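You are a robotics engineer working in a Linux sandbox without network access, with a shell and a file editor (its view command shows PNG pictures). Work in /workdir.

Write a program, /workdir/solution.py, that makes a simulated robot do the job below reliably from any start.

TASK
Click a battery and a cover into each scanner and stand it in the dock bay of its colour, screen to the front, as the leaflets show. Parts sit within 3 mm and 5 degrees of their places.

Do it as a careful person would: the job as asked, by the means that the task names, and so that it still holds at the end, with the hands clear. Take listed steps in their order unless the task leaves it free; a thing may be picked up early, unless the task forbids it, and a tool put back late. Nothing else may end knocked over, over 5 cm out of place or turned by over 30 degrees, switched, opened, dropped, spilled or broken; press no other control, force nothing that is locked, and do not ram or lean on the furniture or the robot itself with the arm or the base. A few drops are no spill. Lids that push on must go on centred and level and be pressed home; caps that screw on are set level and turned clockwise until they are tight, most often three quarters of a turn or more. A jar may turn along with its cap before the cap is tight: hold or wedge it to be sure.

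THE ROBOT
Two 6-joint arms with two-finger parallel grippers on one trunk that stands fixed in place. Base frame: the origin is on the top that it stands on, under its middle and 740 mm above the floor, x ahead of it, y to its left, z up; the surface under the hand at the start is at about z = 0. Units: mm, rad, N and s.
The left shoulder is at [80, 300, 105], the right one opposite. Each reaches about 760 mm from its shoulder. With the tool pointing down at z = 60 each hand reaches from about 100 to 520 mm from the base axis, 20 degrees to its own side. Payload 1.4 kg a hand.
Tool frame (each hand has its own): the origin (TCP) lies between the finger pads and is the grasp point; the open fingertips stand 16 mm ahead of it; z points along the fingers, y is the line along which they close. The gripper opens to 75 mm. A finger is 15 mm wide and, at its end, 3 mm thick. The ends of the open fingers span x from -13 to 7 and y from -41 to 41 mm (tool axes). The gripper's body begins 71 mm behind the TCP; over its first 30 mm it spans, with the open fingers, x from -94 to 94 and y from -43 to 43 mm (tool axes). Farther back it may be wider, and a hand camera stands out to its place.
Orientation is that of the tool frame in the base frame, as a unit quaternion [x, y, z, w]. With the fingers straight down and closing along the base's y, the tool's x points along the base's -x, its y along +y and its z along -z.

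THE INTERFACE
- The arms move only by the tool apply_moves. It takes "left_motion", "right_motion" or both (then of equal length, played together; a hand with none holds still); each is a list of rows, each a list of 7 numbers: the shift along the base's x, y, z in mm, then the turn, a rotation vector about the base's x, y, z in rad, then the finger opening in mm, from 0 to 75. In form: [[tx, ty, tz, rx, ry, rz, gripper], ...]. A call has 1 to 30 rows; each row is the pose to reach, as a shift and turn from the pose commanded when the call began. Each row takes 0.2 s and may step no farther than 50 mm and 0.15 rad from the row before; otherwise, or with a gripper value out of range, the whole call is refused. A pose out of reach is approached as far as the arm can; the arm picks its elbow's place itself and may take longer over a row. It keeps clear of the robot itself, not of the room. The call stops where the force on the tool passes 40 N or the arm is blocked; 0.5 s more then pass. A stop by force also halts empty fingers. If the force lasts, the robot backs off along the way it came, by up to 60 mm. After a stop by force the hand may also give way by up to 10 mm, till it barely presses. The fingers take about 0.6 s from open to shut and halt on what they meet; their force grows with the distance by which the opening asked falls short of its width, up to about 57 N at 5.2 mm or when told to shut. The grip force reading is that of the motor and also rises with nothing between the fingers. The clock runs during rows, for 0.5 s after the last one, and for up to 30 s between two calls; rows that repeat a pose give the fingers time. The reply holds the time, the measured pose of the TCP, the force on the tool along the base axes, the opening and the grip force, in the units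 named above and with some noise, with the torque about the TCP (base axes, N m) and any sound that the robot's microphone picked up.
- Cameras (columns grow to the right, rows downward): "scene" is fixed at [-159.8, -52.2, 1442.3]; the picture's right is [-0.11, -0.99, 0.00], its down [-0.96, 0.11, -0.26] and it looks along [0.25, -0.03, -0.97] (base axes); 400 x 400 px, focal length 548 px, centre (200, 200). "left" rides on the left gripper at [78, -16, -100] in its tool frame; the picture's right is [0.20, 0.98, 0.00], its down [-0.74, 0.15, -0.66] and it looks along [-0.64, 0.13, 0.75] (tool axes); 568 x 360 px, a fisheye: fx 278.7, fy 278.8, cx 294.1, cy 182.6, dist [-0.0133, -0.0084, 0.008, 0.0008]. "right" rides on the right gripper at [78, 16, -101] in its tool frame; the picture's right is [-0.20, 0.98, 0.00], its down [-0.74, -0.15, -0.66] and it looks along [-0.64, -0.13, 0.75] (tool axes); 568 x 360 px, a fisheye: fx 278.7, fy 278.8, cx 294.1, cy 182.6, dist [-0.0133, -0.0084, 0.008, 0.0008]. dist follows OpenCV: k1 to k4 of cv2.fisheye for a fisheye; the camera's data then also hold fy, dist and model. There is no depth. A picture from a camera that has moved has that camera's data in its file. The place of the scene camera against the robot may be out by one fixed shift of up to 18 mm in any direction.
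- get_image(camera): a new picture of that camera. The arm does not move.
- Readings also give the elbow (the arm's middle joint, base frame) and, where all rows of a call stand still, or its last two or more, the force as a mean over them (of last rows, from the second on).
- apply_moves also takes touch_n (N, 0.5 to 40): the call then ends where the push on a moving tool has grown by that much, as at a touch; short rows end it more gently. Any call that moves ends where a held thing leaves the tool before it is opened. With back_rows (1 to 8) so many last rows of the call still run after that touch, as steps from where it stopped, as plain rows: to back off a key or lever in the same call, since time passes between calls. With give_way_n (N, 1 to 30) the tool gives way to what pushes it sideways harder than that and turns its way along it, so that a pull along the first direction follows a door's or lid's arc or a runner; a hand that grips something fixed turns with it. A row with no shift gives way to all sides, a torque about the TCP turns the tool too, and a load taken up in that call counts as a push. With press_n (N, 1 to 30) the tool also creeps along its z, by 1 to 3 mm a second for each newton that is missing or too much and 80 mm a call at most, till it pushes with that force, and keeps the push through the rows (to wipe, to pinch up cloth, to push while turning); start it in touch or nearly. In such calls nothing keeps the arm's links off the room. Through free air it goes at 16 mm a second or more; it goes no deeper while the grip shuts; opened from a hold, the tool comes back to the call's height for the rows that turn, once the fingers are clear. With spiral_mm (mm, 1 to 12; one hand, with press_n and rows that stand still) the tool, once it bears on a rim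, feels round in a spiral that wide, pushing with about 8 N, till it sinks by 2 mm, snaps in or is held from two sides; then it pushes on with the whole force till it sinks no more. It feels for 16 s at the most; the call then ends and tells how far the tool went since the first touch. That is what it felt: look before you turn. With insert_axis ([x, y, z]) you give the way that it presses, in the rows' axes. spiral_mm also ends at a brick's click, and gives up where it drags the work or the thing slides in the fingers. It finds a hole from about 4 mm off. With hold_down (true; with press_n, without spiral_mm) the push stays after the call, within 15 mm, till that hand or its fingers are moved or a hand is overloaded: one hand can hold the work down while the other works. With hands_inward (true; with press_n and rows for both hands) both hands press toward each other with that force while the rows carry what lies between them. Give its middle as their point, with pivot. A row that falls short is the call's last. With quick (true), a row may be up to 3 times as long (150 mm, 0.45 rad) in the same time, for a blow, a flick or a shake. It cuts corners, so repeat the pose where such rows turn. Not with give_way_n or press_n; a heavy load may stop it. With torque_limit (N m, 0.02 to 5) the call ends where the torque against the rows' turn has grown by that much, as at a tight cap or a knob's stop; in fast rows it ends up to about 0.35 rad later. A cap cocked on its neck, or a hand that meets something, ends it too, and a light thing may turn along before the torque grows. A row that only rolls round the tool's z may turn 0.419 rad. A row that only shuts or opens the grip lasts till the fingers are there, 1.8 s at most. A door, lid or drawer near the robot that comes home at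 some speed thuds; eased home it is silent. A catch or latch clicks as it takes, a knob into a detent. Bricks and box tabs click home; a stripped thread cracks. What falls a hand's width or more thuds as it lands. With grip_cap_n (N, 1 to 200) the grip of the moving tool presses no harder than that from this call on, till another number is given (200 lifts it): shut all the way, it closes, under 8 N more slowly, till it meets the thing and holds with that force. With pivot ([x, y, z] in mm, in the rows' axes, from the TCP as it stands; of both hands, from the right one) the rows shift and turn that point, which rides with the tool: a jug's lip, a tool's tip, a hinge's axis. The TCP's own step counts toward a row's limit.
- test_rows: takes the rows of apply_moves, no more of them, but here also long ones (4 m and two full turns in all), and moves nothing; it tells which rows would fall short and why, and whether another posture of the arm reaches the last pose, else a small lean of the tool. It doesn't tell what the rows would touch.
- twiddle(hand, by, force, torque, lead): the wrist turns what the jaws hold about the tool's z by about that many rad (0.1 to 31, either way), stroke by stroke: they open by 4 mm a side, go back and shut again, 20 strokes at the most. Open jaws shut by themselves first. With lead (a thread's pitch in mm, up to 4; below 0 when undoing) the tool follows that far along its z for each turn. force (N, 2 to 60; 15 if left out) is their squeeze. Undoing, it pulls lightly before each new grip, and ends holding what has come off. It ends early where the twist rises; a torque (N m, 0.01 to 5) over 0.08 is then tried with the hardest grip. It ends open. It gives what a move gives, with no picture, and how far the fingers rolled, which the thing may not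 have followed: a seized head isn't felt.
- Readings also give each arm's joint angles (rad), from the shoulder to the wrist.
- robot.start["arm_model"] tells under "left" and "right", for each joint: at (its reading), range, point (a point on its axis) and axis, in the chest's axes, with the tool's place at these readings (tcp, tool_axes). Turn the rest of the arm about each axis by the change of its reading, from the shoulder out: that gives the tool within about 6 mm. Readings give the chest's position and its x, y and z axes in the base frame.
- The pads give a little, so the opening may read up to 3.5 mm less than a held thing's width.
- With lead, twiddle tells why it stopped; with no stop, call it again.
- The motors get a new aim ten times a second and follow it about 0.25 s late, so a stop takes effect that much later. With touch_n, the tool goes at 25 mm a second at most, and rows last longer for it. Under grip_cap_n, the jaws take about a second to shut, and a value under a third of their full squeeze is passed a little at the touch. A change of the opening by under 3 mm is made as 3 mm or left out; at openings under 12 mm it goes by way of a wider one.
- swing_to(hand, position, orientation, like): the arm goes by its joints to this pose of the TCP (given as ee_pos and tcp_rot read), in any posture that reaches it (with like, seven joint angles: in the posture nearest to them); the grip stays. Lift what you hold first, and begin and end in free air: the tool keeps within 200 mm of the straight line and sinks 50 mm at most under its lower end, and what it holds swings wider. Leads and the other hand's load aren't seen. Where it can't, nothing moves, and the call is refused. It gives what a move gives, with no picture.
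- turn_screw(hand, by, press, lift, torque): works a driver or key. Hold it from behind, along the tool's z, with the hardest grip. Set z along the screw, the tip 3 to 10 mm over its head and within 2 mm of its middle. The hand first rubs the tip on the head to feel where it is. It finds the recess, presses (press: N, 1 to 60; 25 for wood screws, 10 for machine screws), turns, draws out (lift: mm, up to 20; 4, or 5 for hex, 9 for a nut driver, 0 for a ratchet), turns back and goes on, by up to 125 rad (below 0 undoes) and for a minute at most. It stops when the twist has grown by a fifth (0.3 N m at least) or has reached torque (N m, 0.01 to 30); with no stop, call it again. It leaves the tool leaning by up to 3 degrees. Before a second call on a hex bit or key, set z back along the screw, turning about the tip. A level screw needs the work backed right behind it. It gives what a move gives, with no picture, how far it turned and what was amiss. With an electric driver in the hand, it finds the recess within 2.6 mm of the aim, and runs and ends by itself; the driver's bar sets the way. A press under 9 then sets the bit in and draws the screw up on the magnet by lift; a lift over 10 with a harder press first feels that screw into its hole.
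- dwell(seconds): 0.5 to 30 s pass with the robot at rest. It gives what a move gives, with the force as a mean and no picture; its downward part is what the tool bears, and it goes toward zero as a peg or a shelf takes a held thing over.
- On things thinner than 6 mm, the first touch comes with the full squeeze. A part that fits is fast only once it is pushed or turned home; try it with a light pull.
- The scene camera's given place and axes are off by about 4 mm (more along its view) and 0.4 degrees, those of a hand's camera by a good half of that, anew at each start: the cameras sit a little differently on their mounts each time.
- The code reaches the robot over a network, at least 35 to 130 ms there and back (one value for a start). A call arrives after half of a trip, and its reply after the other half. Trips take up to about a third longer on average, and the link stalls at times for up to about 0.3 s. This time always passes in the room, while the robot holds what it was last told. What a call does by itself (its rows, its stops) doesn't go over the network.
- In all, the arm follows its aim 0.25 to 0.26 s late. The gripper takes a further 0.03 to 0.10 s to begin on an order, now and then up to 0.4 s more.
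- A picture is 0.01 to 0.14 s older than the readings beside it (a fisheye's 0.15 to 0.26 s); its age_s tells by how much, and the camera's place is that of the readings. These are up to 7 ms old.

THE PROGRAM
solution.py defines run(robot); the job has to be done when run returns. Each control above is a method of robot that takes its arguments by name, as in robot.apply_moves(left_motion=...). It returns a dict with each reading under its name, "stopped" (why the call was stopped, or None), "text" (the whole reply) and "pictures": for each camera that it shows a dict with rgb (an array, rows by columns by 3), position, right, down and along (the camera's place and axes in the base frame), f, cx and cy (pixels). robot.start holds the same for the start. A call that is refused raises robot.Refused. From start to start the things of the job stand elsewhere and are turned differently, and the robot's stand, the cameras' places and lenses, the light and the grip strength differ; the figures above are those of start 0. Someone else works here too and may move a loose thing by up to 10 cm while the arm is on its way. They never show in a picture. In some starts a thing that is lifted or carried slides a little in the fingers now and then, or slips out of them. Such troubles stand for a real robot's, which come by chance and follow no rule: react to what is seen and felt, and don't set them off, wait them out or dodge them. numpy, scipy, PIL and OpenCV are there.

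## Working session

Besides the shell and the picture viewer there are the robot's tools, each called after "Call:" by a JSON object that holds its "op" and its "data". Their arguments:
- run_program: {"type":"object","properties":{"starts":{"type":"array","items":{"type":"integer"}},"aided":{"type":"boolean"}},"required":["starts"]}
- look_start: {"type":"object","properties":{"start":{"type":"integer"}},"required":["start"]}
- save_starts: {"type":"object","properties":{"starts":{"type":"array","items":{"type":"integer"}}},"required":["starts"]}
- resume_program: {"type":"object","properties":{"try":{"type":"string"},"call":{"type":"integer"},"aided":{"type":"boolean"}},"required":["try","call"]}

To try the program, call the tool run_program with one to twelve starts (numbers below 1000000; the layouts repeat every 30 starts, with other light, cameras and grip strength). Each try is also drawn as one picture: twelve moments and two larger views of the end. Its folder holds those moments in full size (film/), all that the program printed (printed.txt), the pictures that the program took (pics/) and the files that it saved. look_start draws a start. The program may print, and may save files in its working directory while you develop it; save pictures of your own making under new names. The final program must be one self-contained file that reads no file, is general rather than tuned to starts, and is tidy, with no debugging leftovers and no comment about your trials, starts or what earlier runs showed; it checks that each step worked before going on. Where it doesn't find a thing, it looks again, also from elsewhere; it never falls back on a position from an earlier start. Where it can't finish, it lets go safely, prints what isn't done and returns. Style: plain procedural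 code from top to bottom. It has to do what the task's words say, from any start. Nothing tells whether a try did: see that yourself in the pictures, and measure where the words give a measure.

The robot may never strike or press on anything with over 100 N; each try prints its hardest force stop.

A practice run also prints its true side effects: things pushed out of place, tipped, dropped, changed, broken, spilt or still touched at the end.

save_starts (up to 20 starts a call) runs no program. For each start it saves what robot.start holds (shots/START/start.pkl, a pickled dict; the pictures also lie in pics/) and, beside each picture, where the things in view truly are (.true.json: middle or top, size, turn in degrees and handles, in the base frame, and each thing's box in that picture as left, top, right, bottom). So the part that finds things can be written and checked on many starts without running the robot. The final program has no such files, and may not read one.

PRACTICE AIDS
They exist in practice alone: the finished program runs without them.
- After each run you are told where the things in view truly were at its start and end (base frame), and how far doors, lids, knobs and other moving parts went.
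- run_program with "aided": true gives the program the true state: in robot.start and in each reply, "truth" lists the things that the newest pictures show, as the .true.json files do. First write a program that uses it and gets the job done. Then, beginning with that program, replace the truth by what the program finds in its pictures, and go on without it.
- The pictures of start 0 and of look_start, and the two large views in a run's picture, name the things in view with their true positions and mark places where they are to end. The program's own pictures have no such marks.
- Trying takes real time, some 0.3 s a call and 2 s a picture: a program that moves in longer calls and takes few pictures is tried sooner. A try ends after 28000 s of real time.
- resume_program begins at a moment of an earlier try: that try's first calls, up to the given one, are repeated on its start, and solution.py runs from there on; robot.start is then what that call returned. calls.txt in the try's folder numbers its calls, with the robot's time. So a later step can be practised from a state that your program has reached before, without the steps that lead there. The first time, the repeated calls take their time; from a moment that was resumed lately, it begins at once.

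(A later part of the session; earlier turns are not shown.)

```bash
cd /workdir && cat src/10_head.py src/20_arm.py
```

```text
"""Clicks a battery and a cover into each scanner and stands it in the dock bay of its colour.

The hand cameras find every part by fitting its outline to the picture. The same fits correct the arms' joint
readings. Each scanner is brought to where both hands reach, gets its battery and its cover there, is passed from one
hand to the other so that it is held from the screen side, and is lowered into its bay.

Units are mm, rad and N. A pose is a 4 x 4 matrix. A part's own frame stands in the middle of its underside as it lies
on the table, with x across it, y toward its head and z up.
"""
from functools import lru_cache
from itertools import product

import cv2
import numpy as np
from scipy.spatial import ConvexHull
from scipy.spatial.transform import Rotation

HANDS = ("left", "right")
SIDE = {"left": 1, "right": -1}
OTHER = {"left": "right", "right": "left"}
COLOURS = ("red", "yellow", "green", "blue")

SIZE = {"scanner": (56, 150, 28), "battery": (36, 56, 18), "cover": (52, 72, 13.5)}
SEAT = {"battery": 10.0, "cover": 18.0}
TIP_HEIGHT = {"scanner": 4.0, "battery": 10.5, "cover": 3.0}
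PADS, FOOT = (0, 0, 12), (0, -74.8, 9)
BAY_PITCH, BAY_TOP, BAY_FLOOR = 87.0, 39.5, 12.0

PAINT = {"table": (170, 160, 135), "red": (150, 50, 48), "yellow": (165, 135, 35), "green": (50, 120, 70),
         "blue": (55, 90, 165), "black": (58, 58, 62), "grey": (165, 165, 168), "shade": (130, 130, 130),
         "print": (105, 105, 108), "orange": (200, 120, 50), "finger": (60, 60, 65), "blind": (60, 60, 65)}

JOINTS = [0, 1, 3, 4, 5, 6]
PLAY = np.array([0.006, 0.014, 0.014, 0.012, 0.011, 0.011])
LASH = np.full(6, 0.002)
STIFFNESS = np.array([80, 80, 80, 10, 10, 10]) * 1000.0
JITTER = 0.002
MATTERS = np.array([1, 1, 0.3, 30, 30, 30])
MISREAD = np.radians([0.7, 0.7, 0.9, 2.2, 2.2, 3.0])
SLOP = np.radians([0.18, 0.15, 0.2, 0.25, 0.25, 0.2])
SLOTS = 40

arms = {}
things = []
world = {}


class Trouble(Exception):
    """A step did not work out."""


# ---------------------------------------------------------------- poses

def turn(vector):
    return Rotation.from_rotvec(vector).as_matrix()


def frame(rotation, place):
    rotation, place = np.asarray(rotation, float), np.asarray(place, float)
    pose = np.zeros(np.broadcast_shapes(rotation.shape[:-2], place.shape[:-1]) + (4, 4))
    pose[..., :3, :3], pose[..., :3, 3], pose[..., 3, 3] = rotation, place, 1
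    return pose


def shift(x=0.0, y=0.0, z=0.0):
    return frame(np.eye(3), [x, y, z])


def flat(x, y, yaw):
    return frame(turn([0, 0, yaw]), [x, y, 0])


def yaw_of(pose):
    return np.arctan2(pose[1, 0], pose[0, 0])


def twist(six):
    return frame(turn(six[3:]), six[:3])


def untwist(pose):
    return np.r_[pose[:3, 3], Rotation.from_matrix(pose[:3, :3]).as_rotvec()]


def inverse(pose):
    return np.linalg.inv(pose)


def apply(pose, points):
    return np.asarray(points, float) @ np.swapaxes(pose[..., :3, :3], -1, -2) + pose[..., None, :3, 3]


def pointing(place, yaw=0.0, tilt=0.0):
    """Tool pose that points down, tilted toward where its camera looks and then turned about the vertical."""
    return frame(turn([0, 0, yaw]) @ turn([0, -tilt, 0]) @ np.diag([-1.0, 1, -1]), place)


def distance(first, second):
    """How far two poses differ, in mm at the ends of a small part."""
    return np.linalg.norm(untwist(inverse(first) @ second) * [1, 1, 1, 30, 30, 30])


def apart(first, second):
    return np.linalg.norm(first[:2, 3] - second[:2, 3])


# ---------------------------------------------------------------- arms

def ask(control, **arguments):
    """Calls the robot, and counts the clicks that it hears."""
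    try:
        reply = getattr(world["robot"], control)(**arguments)
    except world["robot"].Refused as refusal:
        raise Trouble("the robot refused: %s" % refusal)
    heard = reply["text"].partition("heard:")[2]
    world["clicks"] += "snap" in heard or "click" in heard
    return reply


def set_up_arm(hand, start):
    model = start["arm_model"][hand]
    chest = frame(np.transpose(start["chest axes"]), start["chest position"])
    axis = np.array(model["axis"])[JOINTS] @ chest[:3, :3].T
    tool = frame(Rotation.from_matrix(np.transpose(model["tool_axes"])).as_matrix(), model["tcp"])
    arm = arms[hand] = {
        "at": np.array(model["at"])[JOINTS], "range": np.array(model["range"])[JOINTS],
        "point": apply(chest, np.array(model["point"])[JOINTS]), "axis": axis / np.linalg.norm(axis, axis=1)[:, None],
        "tool": chest @ tool, "first": 15 * HANDS.index(hand), "bias": np.zeros(15), "play": np.zeros(6), "lag": np.zeros(6),
        "opening": 75.0, "gap": start[hand + "_finger_gap"], "held": None}
    arm["square"] = arm["at"] * [0, 1, 1, 1, 0, 0] + [0, 0, 0, 0, np.pi / 2, 0]
    arm["q"] = read_joints(hand, read_pose(hand, start))
    arm["stated mount"] = arm["mount"] = inverse(read_pose(hand, start)) @ camera_pose(start["pictures"][hand])
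    arm["mount spread"] = np.diag(np.square([2, 2, 2, 0.003, 0.003, 0.003]))
    causes = np.diag(np.r_[MISREAD, SLOP, 2.5, 2.5, 2.5])
    causes[12:, :6] = -jacobian(hand, arm["q"])[:3] * MISREAD
    world["spread"][arm["first"]:, arm["first"]:][:15, :15] = causes @ causes.T
    tools, points, axes = chain(hand, arm["square"])
    arm["plane"] = tools[0], points[0], axes[0]


def read_pose(hand, reply):
    return frame(Rotation.from_quat(reply[hand + "_tcp_rot"]).as_matrix(), reply[hand + "_ee_pos"])


def standing(hand):
    """How far the whole arm stands from where its readings put it."""
    return shift(*arms[hand]["bias"][12:])


def read_joints(hand, pose):
    return joints_for(hand, standing(hand) @ pose, exact=True)


def chain(hand, q):
    """Tool poses, points on the joints and joint axes for rows of joint angles."""
    arm, q = arms[hand], np.atleast_2d(q)
    pose, points, axes = np.tile(standing(hand), (len(q), 1, 1)), [], []
    for j, (point, axis) in enumerate(zip(arm["point"], arm["axis"])):
        points.append(pose[:, :3, :3] @ point + pose[:, :3, 3])
        axes.append(pose[:, :3, :3] @ axis)
        rotation = turn(np.outer(q[:, j] - arm["at"][j], axis))
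        pose = pose @ frame(rotation, point - rotation @ point)
    return pose @ arm["tool"], np.stack(points, 1), np.stack(axes, 1)


def jacobian(hand, q, place=None):
    """How a point that rides on the tool shifts, and how it turns, with each joint."""
    tools, points, axes = chain(hand, q)
    place = tools[0, :3, 3] if place is None else place
    return np.vstack([np.cross(axes[0], place - points[0]).T, axes[0].T])


def joints_for(hand, poses, exact=False):
    """Joint angles, elbow up, for one tool pose or many; nan where the arm is too short."""
    arm = arms[hand]
    tool, point, axis = arm["plane"] if "plane" in arm else [part[0] for part in chain(hand, arm["square"])]
    wrist = point[4] + axis[4] * ((point[5] - point[4]) @ axis[4])
    motion = inverse(standing(hand)) @ np.reshape(poses, (-1, 4, 4)) @ inverse(tool)
    reach = apply(motion, [wrist])[:, 0] - point[0]
    bearing = np.arctan2(reach[:, 1], reach[:, 0])
    lean = Rotation.from_matrix(tool[:3, :3] @ np.diag([-1.0, 1, -1]))
    rest = Rotation.from_rotvec(np.outer(-bearing, [0, 0, 1])) * Rotation.from_matrix(motion[:, :3, :3])
    pitch, sway, roll = (lean.inv() * rest * lean).as_euler("YXZ").T
    shoulder, elbow, knuckle, wrist = [complex(*(p - point[0])[::2]) for p in (point[1], point[2], point[3], wrist)]
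    aim = np.hypot(reach[:, 0], reach[:, 1]) + 1j * reach[:, 2] - (wrist - knuckle) * np.exp(-1j * pitch) - shoulder
    upper, lower = elbow - shoulder, knuckle - elbow
    cosine = (abs(upper) ** 2 + abs(aim) ** 2 - abs(lower) ** 2) / (2 * abs(upper) * abs(aim))
    raised = abs(upper) * np.exp(1j * (np.angle(aim) + np.arccos(np.clip(cosine, -1, 1))))
    first, second = np.angle(upper / raised), np.angle(lower / (aim - raised))
    q = arm["square"] + np.c_[bearing * np.sign(axis[0, 2]), first, second - first, pitch - second,
                              sway * np.sign(axis[4, 0]), roll * np.sign(axis[5, 2])]
    q[np.abs(cosine) > 1] = np.nan
    if np.ndim(poses) > 2:
        return q
    if exact and not np.isnan(q).any():
        now = chain(hand, q)[0][0]
        miss = np.r_[poses[:3, 3] - now[:3, 3], untwist(poses @ inverse(now))[3:]]
        q += np.linalg.lstsq(jacobian(hand, q), miss, rcond=1e-6)[0]
    return q[0]


def offset(hand):
    """What has to be added to the joint readings to give the true angles."""
    return arms[hand]["bias"][:6] + arms[hand]["bias"][6:12] - arms[hand]["lag"]


def true_joints(hand):
    return arms[hand]["q"] + offset(hand)


def tool_pose(hand):
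    return chain(hand, true_joints(hand))[0][0]


def joint_room(hand, q):
    """How far true joint angles stay from the nearest stop."""
    low, high = arms[hand]["range"].T + offset(hand)
    return np.nan_to_num(np.minimum(q - low, high - q).min(-1), nan=-1.0)


# ---------------------------------------------------------------- clearance

def hand_balls(hand, opening):
    """Balls (x, y, z, radius) in the tool frame that fill the hand. The first eight are the fingers' ends."""
    ends = [(5, 1.5, 14, 2), (-5, 1.5, 14, 2), (4, 2.5, 4, 3), (-14, 2, 4, 3)]
    finger = [(3, 3.5, -9, 4), (-10, 3, -6, 4), (-23, 2, -8, 4), (0, 6, -26, 7), (-36, 3, -26, 7), (-4, 11, -48, 12),
              (-30, 8, -48, 11), (-58, 6, -48, 10), (-88, 11, -62, 13), (-4, 11, -64, 13), (-46, 11, -64, 13)]
    balls = [(x, s * (opening / 2 + y), z, r) for part in (ends, finger) for s in (-1, 1) for x, y, z, r in part]
    balls += [(x, y, -80, 15) for x in (-15, -78) for y in (-32, 0, 32)]
    balls += [(80, -16 * SIDE[hand], -100, 15), (52, -12 * SIDE[hand], -106, 9), (20, -8 * SIDE[hand], -110, 9)]
    return np.array(balls + [(-45, 0, z, 33) for z in (-100, -135, -170, -205)], float)


def arm_balls(hand, q, opening):
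    """Centres (rows of q, balls, 3) and radii of the balls that fill the hand and then the forearm."""
    tools, points, _ = chain(hand, q)
    balls = hand_balls(hand, opening)
    links = [points[:, 4]] + [points[:, 2] + (points[:, 3] - points[:, 2]) * t for t in np.linspace(1, 0, 6)]
    centres = np.concatenate([apply(tools, balls[:, :3]), np.stack(links, 1)], 1)
    return centres, np.r_[balls[:, 3], [38] * 7], tools, points


def load_balls(kind):
    """Balls that fill a part, in its own frame."""
    width, length, height = SIZE[kind]
    r = height / 2 if kind != "scanner" else 9
    balls = [(x, y, r, r) for x in np.linspace(r - width / 2, width / 2 - r, 3)
             for y in np.linspace(r - length / 2, length / 2 - r, int(length / 16) + 1)]
    if kind == "scanner":
        balls += [(x, y, 22, 10) for x in (-17, 17) for y in (-27, 0, 27, 62)]
    return np.array(balls, float)


def blocks(skip=()):
    """Pose of the middle and half size of a box round everything that stands on the table."""
    found = []
    for thing in things:
        if thing["kind"] == "dock":
            parts = [((0, 1, 6), (200, 35, 6)), ((0, 0, 20), (168, 17, 20))]
        else:
            width, length, height = SIZE[thing["kind"]]
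            height = 32 if thing.get("cover") else height
            parts = [((0, 0, height / 2), (width / 2, length / 2, height / 2))]
        if not thing["hand"] and not any(thing is other for other in skip):
            found += [(thing["pose"] @ shift(*middle), np.array(half)) for middle, half in parts]
    return found


def block_distance(points, pose, half):
    out = np.abs(apply(inverse(pose), points)) - half
    return np.linalg.norm(np.maximum(out, 0), axis=-1) + np.minimum(out.max(-1), 0)


def line_distance(points, first, last):
    first, last = np.asarray(first, float)[..., None, :], np.asarray(last, float)[..., None, :]
    along = np.clip(((points - first) * (last - first)).sum(-1) / ((last - first) ** 2).sum(-1), 0, 1)
    return np.linalg.norm(points - first - along[..., None] * (last - first), axis=-1)


def leaflet_distance(points):
    """Distance from the leaflets, which lean back behind the dock."""
    dock = find("dock")
    foot = dock["pose"][0, 3] + 25 if dock else 440
    return np.maximum((foot + 0.36 * points[..., 2] - points[..., 0]) * 0.94, points[..., 2] - 275)


def wall_y():
    """How far left the arms may go: the bench stands against a wall."""
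    dock = find("dock")
    return max(dock["pose"][1, 3] + 570, 415) if dock else 415


def clearance(hand, q, opening, load=None, skip=(), partner=True):
    """Least room round the arm, and round a load (kind, pose in the tool frame), for rows of true joint angles."""
    centres, radii, tools, points = arm_balls(hand, q, opening)
    above = np.where(np.arange(len(radii)) < 8, 99, centres[..., 2] - radii).min(1)
    own = len(radii) - 7
    base = arms[hand]["point"][0] * [1, 1, 0]
    body = np.minimum(line_distance(centres[:, :own], base, base + [0, 0, 70]) - 58,
                      line_distance(centres[:, :own], points[:, 1], points[:, 2]) - 33)
    room = np.minimum(above, (body - radii[:own]).min(1))
    if load:
        balls = load_balls(load[0])
        carried = apply(tools @ load[1], balls[:, :3])
        aside = np.minimum(line_distance(carried, base, base + [0, 0, 110]) - 45, carried[..., 2])
        room = np.minimum(room, (aside - balls[:, 3]).min(1))
        centres, radii = np.concatenate([centres, carried], 1), np.r_[radii, balls[:, 3]]
    gaps = [line_distance(centres, [0, 0, -40], [0, 0, 15]) - 56, line_distance(centres, [0, 0, 0], [0, 0, 700]) - 26,
            leaflet_distance(centres), wall_y() - centres[..., 1]]
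    gaps += [block_distance(centres, pose, half) for pose, half in blocks(skip)]
    if partner:
        others, sizes, _, joints = arm_balls(OTHER[hand], true_joints(OTHER[hand]), arms[OTHER[hand]]["gap"])
        others, held = others[0], arms[OTHER[hand]]["held"]
        if held:
            balls = load_balls(held["kind"])
            others, sizes = np.vstack([others, apply(held["pose"], balls[:, :3])]), np.r_[sizes, balls[:, 3]]
        gaps.append((np.linalg.norm(centres[:, :, None] - others, axis=-1) - sizes).min(-1))
        gaps.append(line_distance(centres, joints[0, 1], joints[0, 2]) - 45)
    return np.minimum(room, (np.min(gaps, 0) - radii).min(1))


def load_of(hand):
    held = arms[hand]["held"]
    return held and (held["kind"], held["grip"])


# ---------------------------------------------------------------- motion

def note_joints(hand, q, commanded=0.0, plan=None):
    """Takes in a new reading. Tracks how far each joint's aim leads its motor, and its link lags behind that."""
    arm = arms[hand]
    if np.isnan(q).any():
        return
    moved, run = q - arm["q"], np.zeros(6)
    track = q if plan is None else plan + np.linspace(0, 1, len(plan) + 1)[1:, None] * (q - plan[-1])
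    for step in np.diff(np.vstack([arm["q"], track]), axis=0):
        arm["lag"], run = np.clip(arm["lag"] + step, -LASH, LASH), np.clip(run + step / 0.02, -1, 1)
    arm["q"], arm["play"] = q, arm["play"] + commanded - moved
    if plan is not None:
        arm["play"] += run ** 2 * np.clip(np.sign(run) * PLAY - arm["play"], -PLAY, PLAY)
    keep = np.exp(-np.linalg.norm(moved) / 0.4 - np.minimum(np.abs(moved), 0.005) * 20)
    rows = arm["first"] + 6 + np.arange(6)
    arm["bias"][6:12] *= keep
    world["spread"][rows] *= keep[:, None]
    world["spread"][:, rows] *= keep
    world["spread"][rows, rows] += (1 - keep ** 2) * SLOP ** 2
    if arm["held"]:
        arm["held"]["pose"] = tool_pose(hand) @ arm["held"]["grip"]


def rows_for(hand, aims):
    """Rows of apply_moves that take the joints' aims through these values."""
    arm = arms[hand]
    tools = chain(hand, np.vstack([arm["q"] + arm["play"], aims]))[0]
    turns = Rotation.from_matrix(tools[:, :3, :3] @ tools[0, :3, :3].T).as_rotvec()
    for last, spin in zip(turns, turns[1:]):
        if np.linalg.norm(spin - last) > np.pi:
            spin *= 1 - 2 * np.pi / np.linalg.norm(spin)
    return np.c_[tools[:, :3, 3] - tools[0, :3, 3], turns, np.full(len(turns), arm["opening"])][1:].tolist()


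def strides(hand, path):
    """How far the tool shifts, and how far it turns, from each row of joint angles to the next."""
    tools = chain(hand, path)[0]
    turned = Rotation.from_matrix(tools[1:, :3, :3] @ np.swapaxes(tools[:-1, :3, :3], 1, 2)).magnitude()
    return np.array([np.linalg.norm(np.diff(tools[:, :3, 3], axis=0), axis=1), turned])


def command(hand, aims, plan=None):
    """One call of apply_moves. plan holds where the motors are expected on the way, if they move freely."""
    arm = arms[hand]
    before = arm["q"] + arm["play"]
    aims = np.vstack([before, aims])
    long = np.flatnonzero(np.maximum(*strides(hand, aims) / [[47], [0.14]]) > 1)
    aims = np.insert(aims, long + 1, (aims[long] + aims[long + 1]) / 2, axis=0)[1:]
    reply = ask("apply_moves", **{hand + "_motion": rows_for(hand, aims)})
    note_joints(hand, read_joints(hand, read_pose(hand, reply)), aims[-1] - before, None if reply["stopped"] else plan)
    arm["gap"], arm["force"] = reply[hand + "_finger_gap"], np.array(reply[hand + "_contact_force"])
    if reply["stopped"]:
        arm["play"] = np.zeros(6)
    return reply


def relax(hand):
    """Takes back any push."""
    arm = arms[hand]
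    spare = arm["play"] - np.clip(arm["play"], -PLAY, PLAY)
    if (np.abs(spare) > PLAY).any():
        steps = np.linspace(0, 1, int(np.abs(spare).max() / 0.025) + 2)[1:, None]
        command(hand, arm["q"] + arm["play"] - steps * spare)


def follow(hand, path, speed=40.0, rest=2, free=True):
    """Runs along rows of true joint angles, at this many mm a row. Each aim leads its joint by friction and backlash."""
    arm = arms[hand]
    relax(hand)
    path = np.vstack([true_joints(hand), path])
    length = np.r_[0, np.cumsum(np.maximum(*strides(hand, path) / [[speed], [min(0.1, speed / 250)]]) + 1e-6)]
    steps = np.linspace(0, length[-1], int(np.ceil(length[-1])) + 1)
    path = np.transpose([np.interp(steps, length, column) for column in path.T]) - offset(hand)
    reply, lead, lag, motors, aims = None, arm["play"], arm["lag"], [], []
    for last, q in zip(path, path[1:]):
        share, way = np.clip(np.abs(q - last) / 0.002, 0, 1), np.sign(q - last)
        lead, lag = lead + share * (way * PLAY - lead), lag + share * (way * LASH - lag)
        motors.append(q + lag - arm["lag"])
        aims.append(motors[-1] + lead)
    for some in np.array_split(np.arange(len(aims)), len(aims) // 24 + 1):
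        some = np.r_[some, [-1] * rest] if some[-1] == len(aims) - 1 else some
        reply = command(hand, np.array(aims)[some], np.array(motors)[some] if free else None)
        if reply["stopped"]:
            break
    return reply


def straight(hand, first, last, step=12.0):
    """True joint angles along the straight line between two tool poses, without the first."""
    spin = untwist(last @ inverse(first))[3:]
    count = int(max(np.linalg.norm(last[:3, 3] - first[:3, 3]) / step, np.linalg.norm(spin) / 0.1)) + 1
    t = np.linspace(0, 1, count + 1)[1:, None]
    q = joints_for(hand, frame(turn(t * spin) @ first[:3, :3], first[:3, 3] + t * (last[:3, 3] - first[:3, 3])))
    q[-1] = joints_for(hand, last, exact=True)
    return q


def checked(reply):
    if reply["stopped"]:
        raise Trouble("the move was stopped: " + reply["stopped"])
    return reply


def slide(hand, goal, speed=12.0):
    """Goes straight to a tool pose nearby."""
    path = straight(hand, tool_pose(hand), goal, step=5.0)
    if joint_room(hand, path).min() < -0.02:
        raise Trouble("a pose is out of reach")
    return follow(hand, path, speed)


def miss_of(hand, goal, point):
    """How far a point of the tool, and the tool's turn, are from where a pose puts them. Height matters less."""
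    here = tool_pose(hand)
    return MATTERS * np.r_[apply(goal, [point])[0] - apply(here, [point])[0], untwist(goal @ inverse(here))[3:]]


def nudge(hand, goal, within, point=PADS):
    """Works toward a pose nearby. Joints stick and slip, so it moves only those that are worth their jitter."""
    arm = arms[hand]
    choices = np.array(list(product((0, 1), repeat=6)))[1:]
    loose = np.outer([-0.8, 0.8], PLAY)
    for _ in range(6):
        miss, before = miss_of(hand, goal, point), arm["q"]
        if np.linalg.norm(miss) < within:
            return
        rates = MATTERS[:, None] * jacobian(hand, true_joints(hand), apply(tool_pose(hand), [point])[0])
        steps = np.linalg.pinv(rates * choices[:, None], 1e-6) @ miss
        best = (np.square(steps @ rates.T - miss).sum(1) + choices @ np.square(JITTER * rates).sum(0)).argmin()
        way = np.sign(steps[best]) * choices[best]
        side = (way > 0).astype(int), np.arange(6)
        loose = np.array([np.minimum(loose[0], arm["play"]), np.maximum(loose[1], arm["play"])])
        leads = np.where(way, steps[best] + loose[side] + way * LASH - arm["lag"], 0.4 * arm["play"] + 0.6 * loose.mean(0))
        checked(command(hand, [before + leads] * 2))
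        stuck = (arm["q"] - before) * way < JITTER / 2
        loose[side] = np.where(way, arm["play"] + way * JITTER * stuck, loose[side])


def push(hand, goal, force):
    """Adds a downward force at the fingertips, and steers them toward a tool pose meanwhile."""
    arm, q = arms[hand], true_joints(hand)
    tips = apply(tool_pose(hand), [[0, 0, 14]])[0]
    step = -jacobian(hand, q, tips)[2] * force / STIFFNESS
    step += 0.7 * (joints_for(hand, shift(z=tool_pose(hand)[2, 3] - goal[2, 3]) @ goal, exact=True) - q)
    return command(hand, arm["q"] + arm["play"] + np.outer([0.25, 0.5, 0.75, 1, 1], np.nan_to_num(step)))


def swing(first, last):
    count = int(np.abs(last - first).max() / 0.035) + 1
    return first + np.linspace(0, 1, count + 1)[1:, None] * (last - first)


def ways(hand, goal):
    """Paths to a tool pose, the plainest first: up, across by the joints, and down."""
    here, q = tool_pose(hand), true_joints(hand)
    middle = np.array([0, 0.1, 1.25, 1.1, np.pi / 2, 0])
    for height in (0, 85, 110, 140, 190)[int(apart(here, goal) > 80):]:
        ends = [shift(z=max(0, height - pose[2, 3])) @ pose for pose in (here, goal)]
        up, down = straight(hand, here, ends[0]), straight(hand, goal, ends[1])[::-1]
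        up, down = np.vstack([q, up]), np.vstack([down, joints_for(hand, goal, exact=True)])
        up = up[np.minimum.accumulate(joint_room(hand, up)) > min(0.03, joint_room(hand, q) - 0.001)]
        down = down[np.minimum.accumulate(joint_room(hand, down[::-1]))[::-1] > 0.01]
        if not len(up) or not len(down):
            continue
        yield np.vstack([up, swing(up[-1], down[0]), down])
        across = straight(hand, chain(hand, up[-1])[0][0], chain(hand, down[0])[0][0])
        if joint_room(hand, across).min() > 0.02 and np.abs(np.diff(np.vstack([up[-1], across]), axis=0)).max() < 0.3:
            yield np.vstack([up, across, down])
        for share in (0.5, 0.0, 1.0) if height > 110 else ():
            between = up[-1] + share * (down[0] - up[-1])
            via = np.r_[between[0], middle[1:5], between[5]]
            yield np.vstack([up, swing(up[-1], via), swing(via, down[0]), down])


def plan_way(hand, goal, skip=()):
    """The first path that keeps clear of everything and that the robot accepts, or None."""
    for path in ways(hand, goal):
        room = clearance(hand, path, max(arms[hand]["gap"], arms[hand]["opening"]), load_of(hand), skip)
        places = chain(hand, path)[0][:, :3, 3]
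        from_start, from_goal = [np.linalg.norm(places - end, axis=1) for end in (places[0], places[-1])]
        need = np.minimum(14, np.minimum(room[0] - 1.5 + 0.1 * from_start, room[-1] - 1.5 + 0.1 * from_goal))
        if (room >= need).all() and (places[:, 2] > min(places[0, 2], places[-1, 2], 60) - 3).all():
            if accepted(hand, path):
                return path
    return None


def accepted(hand, path):
    aims = path[np.linspace(0, len(path) - 1, min(len(path), 24)).round().astype(int)] - offset(hand)
    reply = ask("test_rows", **{hand + "_motion": rows_for(hand, aims)})
    return not any("fall short" in key for key in reply)


def travel(hand, goal, skip=()):
    path = plan_way(hand, goal, skip)
    if path is None:
        raise Trouble("no clear way for the %s hand" % hand)
    checked(follow(hand, path, 26.0 if arms[hand]["held"] else 38.0))


def set_fingers(hand, opening):
    arm = arms[hand]
    arm["opening"] = float(opening)
    return command(hand, [arm["q"] + arm["play"]] * 4)


def all_of(kind, colour=None):
    return [thing for thing in things if (thing["kind"], thing["colour"]) == (kind, colour)]


def find(kind, colour=None):
    return next(iter(all_of(kind, colour)), None)
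```

```bash
cd /workdir && cat src/30_cam.py src/40_look.py
```

```text
# ---------------------------------------------------------------- shapes

def solid(points, stuff, radius=0.0):
    """A convex piece of one colour whose edges are rounded by a radius."""
    points = np.array(points, float)
    hull = ConvexHull(points)
    normals = hull.equations[:, :3]
    edges = np.array([(corners[k - 1], corners[k - 2], face, other)
                      for face, (corners, near) in enumerate(zip(hull.simplices, hull.neighbors))
                      for k, other in enumerate(near) if other > face and normals[face] @ normals[other] < 0.9999])
    planes = np.unique(normals.round(5) + 0.0, axis=0)
    if radius:
        bevels = normals[edges[:, 2]] + normals[edges[:, 3]]
        planes = np.vstack([planes, bevels / np.linalg.norm(bevels, axis=1)[:, None]])
    return {"ends": points[edges[:, :2]], "faces": normals[edges[:, 2:]], "planes": planes,
            "levels": (points @ planes.T).max(0) + radius, "stuff": stuff, "radius": radius}


def prism(corners, low, high, stuff):
    return solid([(x, y, z) for z in (low, high) for x, y in corners], stuff)


def box(xs, ys, zs, stuff, radius=0.0):
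    inset = np.array([radius, -radius])
    return solid([(x, y, z) for x in xs + inset for y in ys + inset for z in zs + inset], stuff, radius)


@lru_cache(None)
def shape(kind, colour=None, covered=False):
    if kind == "scanner":
        back = ((-26.05, 26.05), (-36, 36), (18, 31.5)) if covered else ((-22.6, 22.6), (-32.6, 32.6), (18, 18.9))
        return [box((-27.85, 27.85), (-74.8, 74.8), (0, 18), colour, 2.9), box(*back, "black"),
                box((-25, 25), (45.9, 74.6), (12, 28), colour, 4.5), box((-25, 25), (-46, 72), (-0.1, 0), "black"),
                box((-10.05, 10.05), (-7.6, 0.85), (-0.2, -0.1), "orange"), box((-20.1, 20.1), (-43.7, -11), (-0.2, -0.1), "grey"),
                box((-22, 22), (-46, -44), (-0.2, -0.1), "blind")]
    if kind == "battery":
        corners = [(-17.6, -27.7), (17.6, -27.7), (17.6, 15.6), (5.3, 27.7), (-17.6, 27.7)]
        return [prism(corners, 17.7, 17.9, "grey"), prism(corners, 0, 17.7, "shade"),
                prism([(-7.65, 6.14), (4.65, 6.14), (-1.5, 13.16)], 17.9, 18, "black"),
                box((-11.1, 7.8), (-21.7, -16), (17.9, 18), "print")]
    if kind == "cover":
        return [box((-26.05, 26.05), (-36, 36), (0, 13.3), "black")]
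    bays = [box((bay_x(name) - 36.5, bay_x(name) + 36.5), (-15.9, 15.9), (11.4, BAY_TOP), name) for name in COLOURS]
    return bays + [box((-179.3, 179.3), (-31.9, 34.6), (0, 11.4), "black")]


def shape_of(thing):
    return shape(thing["kind"], thing["colour"], bool(thing.get("cover")))


def bay_x(colour):
    return (COLOURS.index(colour) - 1.5) * BAY_PITCH


def bay_pose(colour):
    """A scanner's pose when it stands in its bay, head up and screen to the front."""
    upright = frame([[-1, 0, 0], [0, 0, 1], [0, 1, 0]], [bay_x(colour), 0, BAY_FLOOR])
    return find("dock")["pose"] @ upright @ shift(*np.negative(FOOT))


@lru_cache(64)
def hand_shape(gap, stuff):
    """The fingers as the camera sees them, for a fit ("finger") or with all that hides the view ("blind")."""
    tip = [(x, y, 17.05) for x in (6.1, -7.2) for y in (0, 2)]
    knee = [(6.1, 0, -11.1), (6.1, 7, -11.1), (-28.5, 0, -11.1), (-28.5, 2, -11.1)]
    root = [(6.1, 24, -52), (6.1, 0, -52), (-48.8, 0, -40), (-48.8, 2, -40)]
    pieces, body = [tip + knee, knee + root], []
    if stuff == "blind":
        pieces.append(root + [(x, y, z) for x, z in ((6.1, -64), (-100, -56)) for y in (0, 24)])
        body = [box((-94, 8), (-66, 66), (-230, -62), stuff), box((8, 60), (-30, 30), (-125, -95), stuff)]
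    return [solid([(x, s * (y + gap / 2 + 0.57), z) for x, y, z in piece], stuff)
            for s in (-1, 1) for piece in pieces] + body


def entry(piece, eye, directions):
    """How far rays run till they enter a convex piece."""
    gap = piece["levels"] + (1.5 if piece["stuff"] == "blind" else 0) - piece["planes"] @ eye
    rate = directions @ piece["planes"].T
    run = gap / np.where(np.abs(rate) < 1e-9, 1e-9, rate)
    enters, leaves = np.where(rate < 0, run, -np.inf).max(1), np.where(rate >= 0, run, np.inf).min(1)
    return np.where((enters < leaves) & (leaves > 0), enters, np.inf)


# ---------------------------------------------------------------- cameras

def camera_pose(picture):
    axes = np.transpose([picture["right"], picture["down"], picture["along"]])
    return frame(Rotation.from_matrix(axes).as_matrix(), picture["position"])


def eye_pose(hand):
    return tool_pose(hand) @ arms[hand]["mount"]


def project(lens, points):
    """Pixels of points in the camera's frame."""
    aside = np.hypot(points[..., 0], points[..., 1]) + 1e-9
    angle = np.arctan2(aside, points[..., 2])
    scale = angle * np.polyval(np.r_[lens["dist"][::-1], 1], angle ** 2) / aside
    return np.stack([lens["cx"] + lens["f"] * scale * points[..., 0], lens["cy"] + lens["fy"] * scale * points[..., 1]], -1)


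def in_picture(lens, points, border=4):
    pixels = project(lens, points)
    inside = (pixels > border) & (pixels < np.array(lens["rgb"].shape[1::-1]) - 1 - border)
    return inside.all(-1) & (points[..., 2] > 0.55 * np.linalg.norm(points, axis=-1))


def tones(rgb):
    """Brightness, redness and blueness, all logarithmic."""
    level = np.log(np.asarray(rgb, np.float32) + np.float32(12))
    return np.stack([level.mean(-1), 2 * (level[..., 0] - level[..., 1]), 2 * (level[..., 2] - level[..., 1])], -1)


def sample(image, pixels):
    return cv2.remap(image, pixels.astype(np.float32), None, cv2.INTER_LINEAR, borderMode=cv2.BORDER_REPLICATE)


def take_picture(hand):
    picture = ask("get_image", camera=hand)["pictures"][hand]
    note_joints(hand, read_joints(hand, camera_pose(picture) @ inverse(arms[hand]["stated mount"])))
    world["looks"] += 1
    soft = cv2.GaussianBlur(picture["rgb"].astype(np.float32), (0, 0), 0.6)
    return dict(picture, hand=hand, soft=soft, tones=tones(soft))


# ---------------------------------------------------------------- fitting outlines

def outline(picture, pieces, pose, others):
    """Points on the visible outline of a shape at a pose in the camera's frame, with the step in tone across each.

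    others holds the poses and shapes of what may stand in front of it or behind it.
    """
    eye, rows = inverse(pose)[:3, 3], []
    for number, piece in enumerate(pieces):
        facing = np.einsum("efi,ei->ef", piece["faces"], piece["ends"][:, 0] - eye)
        for edge in np.flatnonzero(facing[:, 0] * facing[:, 1] < 0):
            first, last = piece["ends"][edge]
            length = np.linalg.norm(last - first)
            count = int(length / 2.5)
            along = (0.8 + (np.arange(count) + 0.5) / max(count, 1) * (length - 1.6)) / length
            out = np.cross(last - first, first - eye)
            out *= np.sign(out @ piece["faces"][edge].sum(0)) / np.linalg.norm(out)
            rows.append(np.c_[first + along[:, None] * (last - first) + piece["radius"] * out,
                              np.tile(np.r_[out, number], (count, 1))])
    rows = np.vstack(rows)
    points, out, owner = rows[:, :3], rows[:, 3:6] @ pose[:3, :3].T, rows[:, 6].astype(int)
    seen = apply(pose, points)
    depth = np.linalg.norm(seen, axis=1)
    rays, pixels = seen / depth[:, None], project(picture, seen)
    tangent = project(picture, seen + 0.2 * np.cross(out, rays)) - pixels
    normal = tangent[:, ::-1] * [1, -1] / np.linalg.norm(tangent, axis=1)[:, None]
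    normal *= np.sign(((project(picture, seen + 0.2 * out) - pixels) * normal).sum(1))[:, None]
    hits, stuff = [], []
    for place, parts in [(pose, pieces)] + others:
        hits += [entry(piece, inverse(place)[:3, 3], rays @ place[:3, :3]) for piece in parts]
        stuff += [piece["stuff"] for piece in parts]
    hits, stuff = np.transpose(hits + [depth + 1e4]), np.array(stuff + ["table"])
    hits[np.arange(len(hits)), owner] = np.inf
    behind, own = hits.argmin(1), hits[:, :len(pieces)]
    exposed = (own.min(1) > depth - 0.7) & ((behind >= len(pieces)) | (stuff[behind] != stuff[owner]))
    tone = tones([PAINT[name] for name in stuff])
    step = tone[behind] - tone[owner]
    good = exposed & in_picture(picture, seen) & (hits.min(1) > depth - 0.7) & (stuff[behind] != "blind")
    good &= (np.linalg.norm(step, axis=1) > 0.1) & (stuff[owner] != "blind")
    return {"points": points[good], "pixels": pixels[good], "normal": normal[good], "step": step[good],
            "owner": owner[good], "share": good.sum() / exposed.sum()}


def match(picture, edges, reach):
    """For each point of an outline, how far out the picture's edge lies, and how clear it is (0 to 1)."""
    offsets = np.arange(-reach - 3, reach + 3.01, 0.5)
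    normal = edges["normal"][:, None]
    across = edges["pixels"][:, None] + offsets[:, None] * normal
    tone, colour = [np.mean([sample(picture[layer], across + aside * normal[..., ::-1] * [1, -1])
                             for aside in (-1.2, 0, 1.2)], 0) for layer in ("tones", "soft")]
    size = np.linalg.norm(edges["step"], axis=1)[:, None]
    profile = np.einsum("nsc,nc->ns", tone, edges["step"] / size)
    rise, offsets = profile[:, 8:-4] - profile[:, 4:-8], offsets[6:-6]
    best = (np.minimum(rise, 0.5 * size + 0.1 * rise) * np.exp(-0.5 * (offsets / reach) ** 2)).argmax(1)
    index = np.arange(len(best))
    near = colour[index[:, None], best[:, None] + np.arange(13)]
    profile = np.einsum("nsc,nc->ns", near, near[:, 9:11].mean(1) - near[:, 2:4].mean(1))
    slope = np.maximum(profile[:, 3:-1] - profile[:, 1:-3], 0)
    slope = np.maximum(slope - 0.4 * slope.max(1)[:, None], 0) + 1e-9
    clear = np.clip(rise[index, best] / (0.04 + 0.12 * size[:, 0]) - 0.5, 0, 1)
    return offsets[best] + slope @ np.arange(-2, 2.1, 0.5) / slope.sum(1), clear


def fit(picture, pieces, expected, spread, others, guess=None, reaches=(10, 6, 3, 2)):
    """Fits a shape's pose in the camera's frame, given where it is expected and the covariance of that."""
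    pose, prior = expected if guess is None else guess, np.linalg.inv(spread)
    for reach in reaches:
        edges = outline(picture, pieces, pose, others)
        if len(edges["points"]) < 10:
            return {"pose": pose, "quality": 0.0, "share": 0.0, "information": np.zeros((6, 6))}
        points, normal = edges["points"], edges["normal"]
        offsets, clear = match(picture, edges, reach)
        goal = edges["pixels"] + offsets[:, None] * normal
        for scale in (0.8, 0.4, 0.25, 0.2):
            seen = apply(pose, points)
            pixels = project(picture, seen)
            rates = ((project(picture, seen + 0.01 * pose[:3, :3].T[:, None]) - pixels) * normal).sum(-1).T / 0.01
            rates = np.c_[rates, np.cross(points, rates)]
            miss = ((goal - pixels) * normal).sum(1)
            weight = clear / (1 + (miss / (scale * reach)) ** 2) ** 2 / (0.5 * reach) ** 2
            information = rates.T @ (rates * weight[:, None])
            pull = rates.T @ (weight * miss) + prior @ untwist(inverse(pose) @ expected)
            pose = pose @ twist(np.linalg.solve(information + prior, pull))
    votes = np.minimum(1, 20 / np.bincount(edges["owner"])[edges["owner"]]) * np.linalg.norm(edges["step"], axis=1).clip(0, 0.7)
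    close = np.abs(miss) < np.maximum(1, 0.65 * picture["f"] / np.linalg.norm(seen, axis=1))
    return {"pose": pose, "quality": np.average(clear * close, weights=votes), "share": edges["share"], "information": information}


def surroundings(picture, thing=None, own_hand=True):
    """Poses in the camera's frame, and shapes, of the hands and of the things near one thing."""
    hand = picture["hand"]
    to_eye = inverse(eye_pose(hand))
    found = [(to_eye @ tool_pose(name), hand_shape(round(arms[name]["gap"], 1), "blind")[:7 if name == hand else 8])
             for name in HANDS if name != hand or own_hand]
    for other in things:
        span = 330 if thing is None or "dock" in (thing["kind"], other["kind"]) else 200
        if other is not thing and (other["hand"] or apart(other["pose"], thing["pose"] if thing else tool_pose(hand)) < span):
            found.append((to_eye @ other["pose"], shape_of(other)))
    return found


def fit_mount(picture):
    """Learns from the fingers' outline how the camera sits on the hand."""
    arm = arms[picture["hand"]]
    found = fit(picture, hand_shape(round(arm["gap"], 1), "finger"), inverse(arm["mount"]), arm["mount spread"],
                surroundings(picture, own_hand=False))
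    if found["quality"] > 0.6:
        arm["mount"] = inverse(found["pose"])
        arm["mount spread"] = np.linalg.inv(np.linalg.inv(arm["mount spread"]) + 0.3 * found["information"])


# ---------------------------------------------------------------- keeping track

def slot_of(thing):
    return 30 + 3 * thing["slot"] + np.arange(3)


def loosen(thing, place, angle, afresh=False):
    """Makes a thing's place and turn on the table less certain."""
    rows = slot_of(thing)
    if afresh:
        world["spread"][rows] = world["spread"][:, rows] = 0
    world["spread"][rows, rows] += np.square([place, place, angle])


def new_thing(kind, colour, pose):
    free = min(set(range(SLOTS)) - {thing["slot"] for thing in things})
    thing = {"kind": kind, "colour": colour, "pose": pose, "hand": None, "slot": free}
    loosen(thing, 40, 0.5, afresh=True)
    return thing


def forget(thing):
    things[:] = [other for other in things if other is not thing]


def prediction(hand, thing):
    """A thing's pose in a camera's frame, how that depends on all that is estimated, and its covariance."""
    pose, links = thing["pose"], np.zeros((6, len(world["spread"])))
    own_axes = np.kron(np.eye(2), pose[:3, :3].T)
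    for name, sign in ((hand, -1), (thing["hand"], 1)):
        if name:
            rates = jacobian(name, true_joints(name), pose[:3, 3])
            links[:, arms[name]["first"]:][:, :15] += sign * own_axes @ np.c_[rates, rates, np.eye(6, 3)]
    noise = np.diag(np.square([0.1, 0.1, 0.15, 0.002, 0.002, 0.001]))
    if thing["hand"]:
        noise = noise + grip_spread(thing["grip"], 1.0, 0.02)
    else:
        links[:, slot_of(thing)] = own_axes[:, [0, 1, 5]]
    return inverse(eye_pose(hand)) @ pose, links, links @ world["spread"] @ links.T + noise


def correct(change):
    for hand in HANDS:
        arms[hand]["bias"] += change[arms[hand]["first"]:][:15]
    for thing in things:
        x, y, yaw = change[slot_of(thing)]
        thing["pose"] = frame(turn([0, 0, yaw]) @ thing["pose"][:3, :3], thing["pose"][:3, 3] + [x, y, 0])
    for thing in things:
        if thing["hand"]:
            thing["pose"] = tool_pose(thing["hand"]) @ thing["grip"]
        elif thing.get("docked"):
            thing["pose"] = bay_pose(thing["colour"])


def try_fit(picture, thing, guess=None):
    expected, links, spread = prediction(picture["hand"], thing)
    found = fit(picture, shape_of(thing), expected, spread, surroundings(picture, thing), guess)
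    miss = untwist(inverse(expected) @ found["pose"])
    return dict(found, miss=miss, links=links, spread=spread, surprise=miss @ np.linalg.solve(spread, miss))


def convincing(found, share=0.35):
    return found["quality"] > 0.6 and found["share"] > share and found["surprise"] < 45


def take_in(thing, found):
    """Kalman update of the joints' offsets and of all places with one fit."""
    prior = np.linalg.inv(found["spread"])
    gain = world["spread"] @ found["links"].T @ prior
    world["spread"] -= gain @ (found["spread"] - np.linalg.inv(prior + found["information"])) @ gain.T
    correct(gain @ found["miss"])
    thing.update(seen=world["looks"], lost=False)


# ---------------------------------------------------------------- finding things

def top_view(picture, height, grain):
    """Tones, less the table's, of a level plane as seen from above: x, y, the tones and where they are known."""
    eye = eye_pose(picture["hand"])
    x, y = np.meshgrid(np.arange(-20, 540, grain), eye[1, 3] + np.arange(-400, 400, grain), indexing="ij")
    points = np.stack([x, y, np.full(x.shape, height)], -1)
    seen = apply(inverse(eye), points)
    known = in_picture(picture, seen, 1) & (np.linalg.norm(seen, axis=-1) < 2.3 * (eye[2, 3] - height))
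    for place, pieces in blinds(picture):
        for piece in pieces:
            known[known] = entry(piece, inverse(place)[:3, 3], seen[known] @ place[:3, :3]) > 1
    tone = sample(picture["tones"], project(picture, seen))
    plain = tone[known & (x > 100) & (x < 440) & (y < wall_y())]
    if len(plain) < 200:
        return x, y, tone, known & False
    middle = np.median(plain, 0)
    plain = plain[(plain[:, 0] >= middle[0]) & (np.linalg.norm(plain[:, 1:] - middle[1:], axis=1) < 0.5)]
    return x, y, tone - (np.median(plain, 0) if len(plain) else middle), known


def blinds(picture):
    """What the picture's own hand, and what it holds, hide."""
    arm = arms[picture["hand"]]
    found = [(inverse(arm["mount"]), hand_shape(round(arm["gap"], 1), "blind")[:7])]
    return found + ([(inverse(arm["mount"]) @ arm["held"]["grip"], shape_of(arm["held"]))] if arm["held"] else [])


def likeness(tone, stuff):
    """From 0 to 1, how much tones, less the table's, look like this stuff."""
    strength = np.hypot(tone[..., 1], tone[..., 2])
    if stuff == "black":
        return np.clip((-0.3 - tone[..., 0]) / 0.2, 0, 1) * np.clip((1.1 - strength) / 0.3, 0, 1)
    if stuff == "grey":
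        return np.clip((tone[..., 2] - 0.1) / 0.15, 0, 1) * np.clip((1.0 - strength) / 0.2, 0, 1)
    hue = (tones(PAINT[stuff]) - tones(PAINT["table"]))[1:]
    return np.clip((3 * tone[..., 1:] @ hue / np.linalg.norm(hue) - 2 * strength - 0.4) / 0.3, 0, 1)


def templates(kind, colour, x, y):
    """For points in a thing's own frame: each stuff, where it has to be, and where it must not be."""
    def within(across, along, middle=0.0):
        return (np.abs(x - middle) < across) & (np.abs(y) < along)

    if kind == "dock":
        return [(name, within(36, 16, bay_x(name)), within(56, 45, bay_x(name)) & ~within(42, 30, bay_x(name)))
                for name in COLOURS]
    across, along = np.divide(SIZE[kind][:2], 2)
    body, ring = within(across - 1, along - 1), within(across + 16, along + 16) & ~within(across + 4, along + 4)
    if kind == "scanner":
        return [(colour, body & ~within(25, 36), ring | within(16, 26))]
    return [("black" if kind == "cover" else "grey", body, ring)]


def candidates(view, kind, colour):
    """The best matches (x, y, yaw) of a thing's template in a top view."""
    x, y, tone, known = view
    grain = x[1, 0] - x[0, 0]
    size = int((190 if kind == "dock" else np.hypot(*SIZE[kind][:2]) / 2 + 18) / grain)
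    dx, dy = np.meshgrid(*[np.arange(-size, size + 1) * grain] * 2, indexing="ij")
    maps = {stuff: (likeness(tone, stuff) * known).astype(np.float32) for stuff, _, _ in templates(kind, colour, dx, dy)}
    if sum(layer.sum() for layer in maps.values()) * grain ** 2 < 900:
        return []
    yaws = np.radians(np.arange(-105, -74, 5) if kind == "dock" else np.arange(0, 180, 10))
    scores = []
    for yaw in yaws:
        parts = templates(kind, colour, dx * np.cos(yaw) + dy * np.sin(yaw), dy * np.cos(yaw) - dx * np.sin(yaw))
        scores.append(np.mean([cv2.filter2D(maps[stuff], -1, yes / yes.sum() - no / no.sum(), borderType=cv2.BORDER_CONSTANT)
                               for stuff, yes, no in parts], 0))
    best, turned, found = np.max(scores, 0), np.argmax(scores, 0), []
    while len(found) < (7 if kind in SEAT else 2) and best.max() > (0.2 if kind == "dock" else 0.4):
        at = np.unravel_index(best.argmax(), best.shape)
        found.append((x[at], y[at], yaws[turned[at]]))
        best[np.hypot(x - x[at], y - y[at]) < 40] = 0
    return found


def taken(pose):
    """Whether a place lies on something that this look has already found."""
    others = [thing for thing in things if thing.get("seen") != world["looks"] and not thing.get("docked")]
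    return any(block_distance(pose[None, :3, 3] + [0, 0, 8], *block)[0] < 8 for block in blocks(others))


def adopt(picture, kind, colour, seen):
    """Fits a candidate, given in the camera's frame, either way round. Takes it in as a known thing or a new one."""
    pose = eye_pose(picture["hand"]) @ seen
    fresh = new_thing(kind, colour, flat(*pose[:2, 3], yaw_of(pose)))
    if taken(fresh["pose"]) or any(thing.get(kind) and not thing["hand"] and apart(thing["pose"], pose) < 45 for thing in things):
        return
    stale = [thing for thing in all_of(kind, colour) if not thing["hand"] and thing.get("seen") != world["looks"]]
    stale = sorted(stale, key=lambda thing: apart(thing["pose"], pose))[:1]
    kept, tries = list(things), []
    for thing in stale:
        forget(thing)
    for yaw in (0, np.pi) if kind in ("scanner", "battery") else (0,):
        tries.append(try_fit(picture, dict(fresh, pose=fresh["pose"] @ flat(0, 0, yaw), cover=colour and any(
            thing.get("cover") for thing in stale))))
    things[:] = kept
    best, *rivals = sorted(tries, key=lambda found: -found["quality"])
    if not convincing(best, 0.3 if kind == "dock" else 0.55) or any(best["quality"] < 0.08 + other["quality"] for other in rivals):
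        return
    for thing in stale:
        for yaw in (0, np.pi) if kind == "cover" else (0,):
            found = try_fit(picture, thing, best["pose"] @ flat(0, 0, yaw))
            if convincing(found):
                return take_in(thing, found)
    pose = eye_pose(picture["hand"]) @ best["pose"]
    fresh["pose"] = flat(*pose[:2, 3], yaw_of(pose))
    if stale and (kind not in SEAT or apart(stale[0]["pose"], pose) < 35):
        fresh = stale[0]
        fresh["pose"] = flat(*pose[:2, 3], yaw_of(pose))
        loosen(fresh, 40, 0.5, afresh=True)
    else:
        things.append(fresh)
    take_in(fresh, try_fit(picture, fresh, best["pose"]))


def recheck(picture, thing):
    """Fits a known thing where it is expected. Returns the fit, or None where that is no use."""
    expected, _, spread = prediction(picture["hand"], thing)
    reach = 190 if thing["kind"] == "dock" else SIZE[thing["kind"]][1] / 2
    ends = apply(expected, np.array([[0, 0, 0], [1, 0, 0], [-1, 0, 0], [0, 1, 0], [0, -1, 0]]) * reach)
    if np.trace(spread[:3, :3]) > 150 or not (in_picture(picture, ends) & (np.linalg.norm(ends, axis=1) < 420)).any():
        return None
    found = try_fit(picture, thing)
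    if convincing(found):
        take_in(thing, found)
    return found


def grip_spread(grip, slid, rolled):
    """Covariance, in a held part's frame, of a grip that may have slid and rolled between the pads."""
    causes = np.kron(np.eye(2), grip[:3, :3].T)
    causes[:3, 3:] = grip[:3, :3].T @ np.cross(np.eye(3), grip[:3, 3] - [0, 0, 10]).T
    causes = causes * [slid, 0.3, slid, 0.004 + rolled / 10, rolled, 0.004 + rolled / 10]
    return causes @ causes.T


def check_hold(picture):
    """Fits the held part's pose in the fingers."""
    arm = arms[picture["hand"]]
    thing, to_eye = arm["held"], inverse(arm["mount"])
    tries = [(thing["taken as"], 0.8, 0.015, 0)] + [(thing["grip"], 4, 0.12, roll) for roll in (0, 0.15, -0.15, 0.3, -0.3)]
    for grip, slid, rolled, roll in tries:
        spread = grip_spread(grip, slid, rolled)
        guess = to_eye @ shift(z=10) @ twist([0, 0, 0, 0, roll, 0]) @ shift(z=-10) @ thing["grip"]
        found = fit(picture, shape_of(thing), to_eye @ grip, spread, surroundings(picture, thing), guess, (14, 8, 4, 2))
        miss = untwist(inverse(to_eye @ grip) @ found["pose"])
        if found["quality"] > 0.55 and miss @ np.linalg.solve(spread, miss) < 30:
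            thing["grip"] = arm["mount"] @ found["pose"]
            thing["pose"] = tool_pose(picture["hand"]) @ thing["grip"]
            if slid > 1:
                thing["taken as"] = thing["grip"]
            return
    raise Trouble("the %s is not seen in the fingers" % thing["kind"])


def look_at(hand, target):
    """Takes a picture and fits the held part and the target. Looks round the picture where the target has moved."""
    picture = take_picture(hand)
    if arms[hand]["held"]:
        check_hold(picture)
    if target["kind"] != "dock" and not target["hand"]:
        loosen(target, 0.6, 0.006)
    found = try_fit(picture, target)
    if convincing(found, 0.08 if target["kind"] == "dock" else 0.2):
        return take_in(target, found)
    if not target["hand"]:
        survey(picture)
    if target["seen"] != world["looks"]:
        lose(target)


def lose(thing):
    thing["lost"] = True
    raise Trouble("the %s is not where it was" % thing["kind"])


def look_around(hand):
    picture = take_picture(hand)
    if arms[hand]["held"]:
        check_hold(picture)
    elif arms[hand]["gap"] > 40:
        fit_mount(picture)
    survey(picture)


def survey(picture):
    """Checks all known things in a picture, and finds new or moved ones."""
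    hand = picture["hand"]
    for kind, colour in [("scanner", colour) for colour in COLOURS] + [("dock", None), ("cover", None), ("battery", None)]:
        known = all_of(kind, colour)
        fits = [None if thing["hand"] or thing.get("docked") else recheck(picture, thing) for thing in known]
        settled = any(thing["hand"] or thing.get("docked") or thing.get("seen") == world["looks"] for thing in known)
        if kind in SEAT or not settled:
            to_eye = inverse(eye_pose(hand))
            view = top_view(picture, {"scanner": 12, "dock": 30, "cover": 7, "battery": 12}[kind], 3.0)
            for x, y, yaw in candidates(view, kind, colour):
                adopt(picture, kind, colour, to_eye @ flat(x, y, yaw))
        for thing, found in zip(known, fits):
            gone = found and found["share"] > 0.8 and found["quality"] < 0.4
            if kind in SEAT and not thing["hand"] and thing["seen"] != world["looks"] and (gone or taken(thing["pose"])):
                forget(thing)
```

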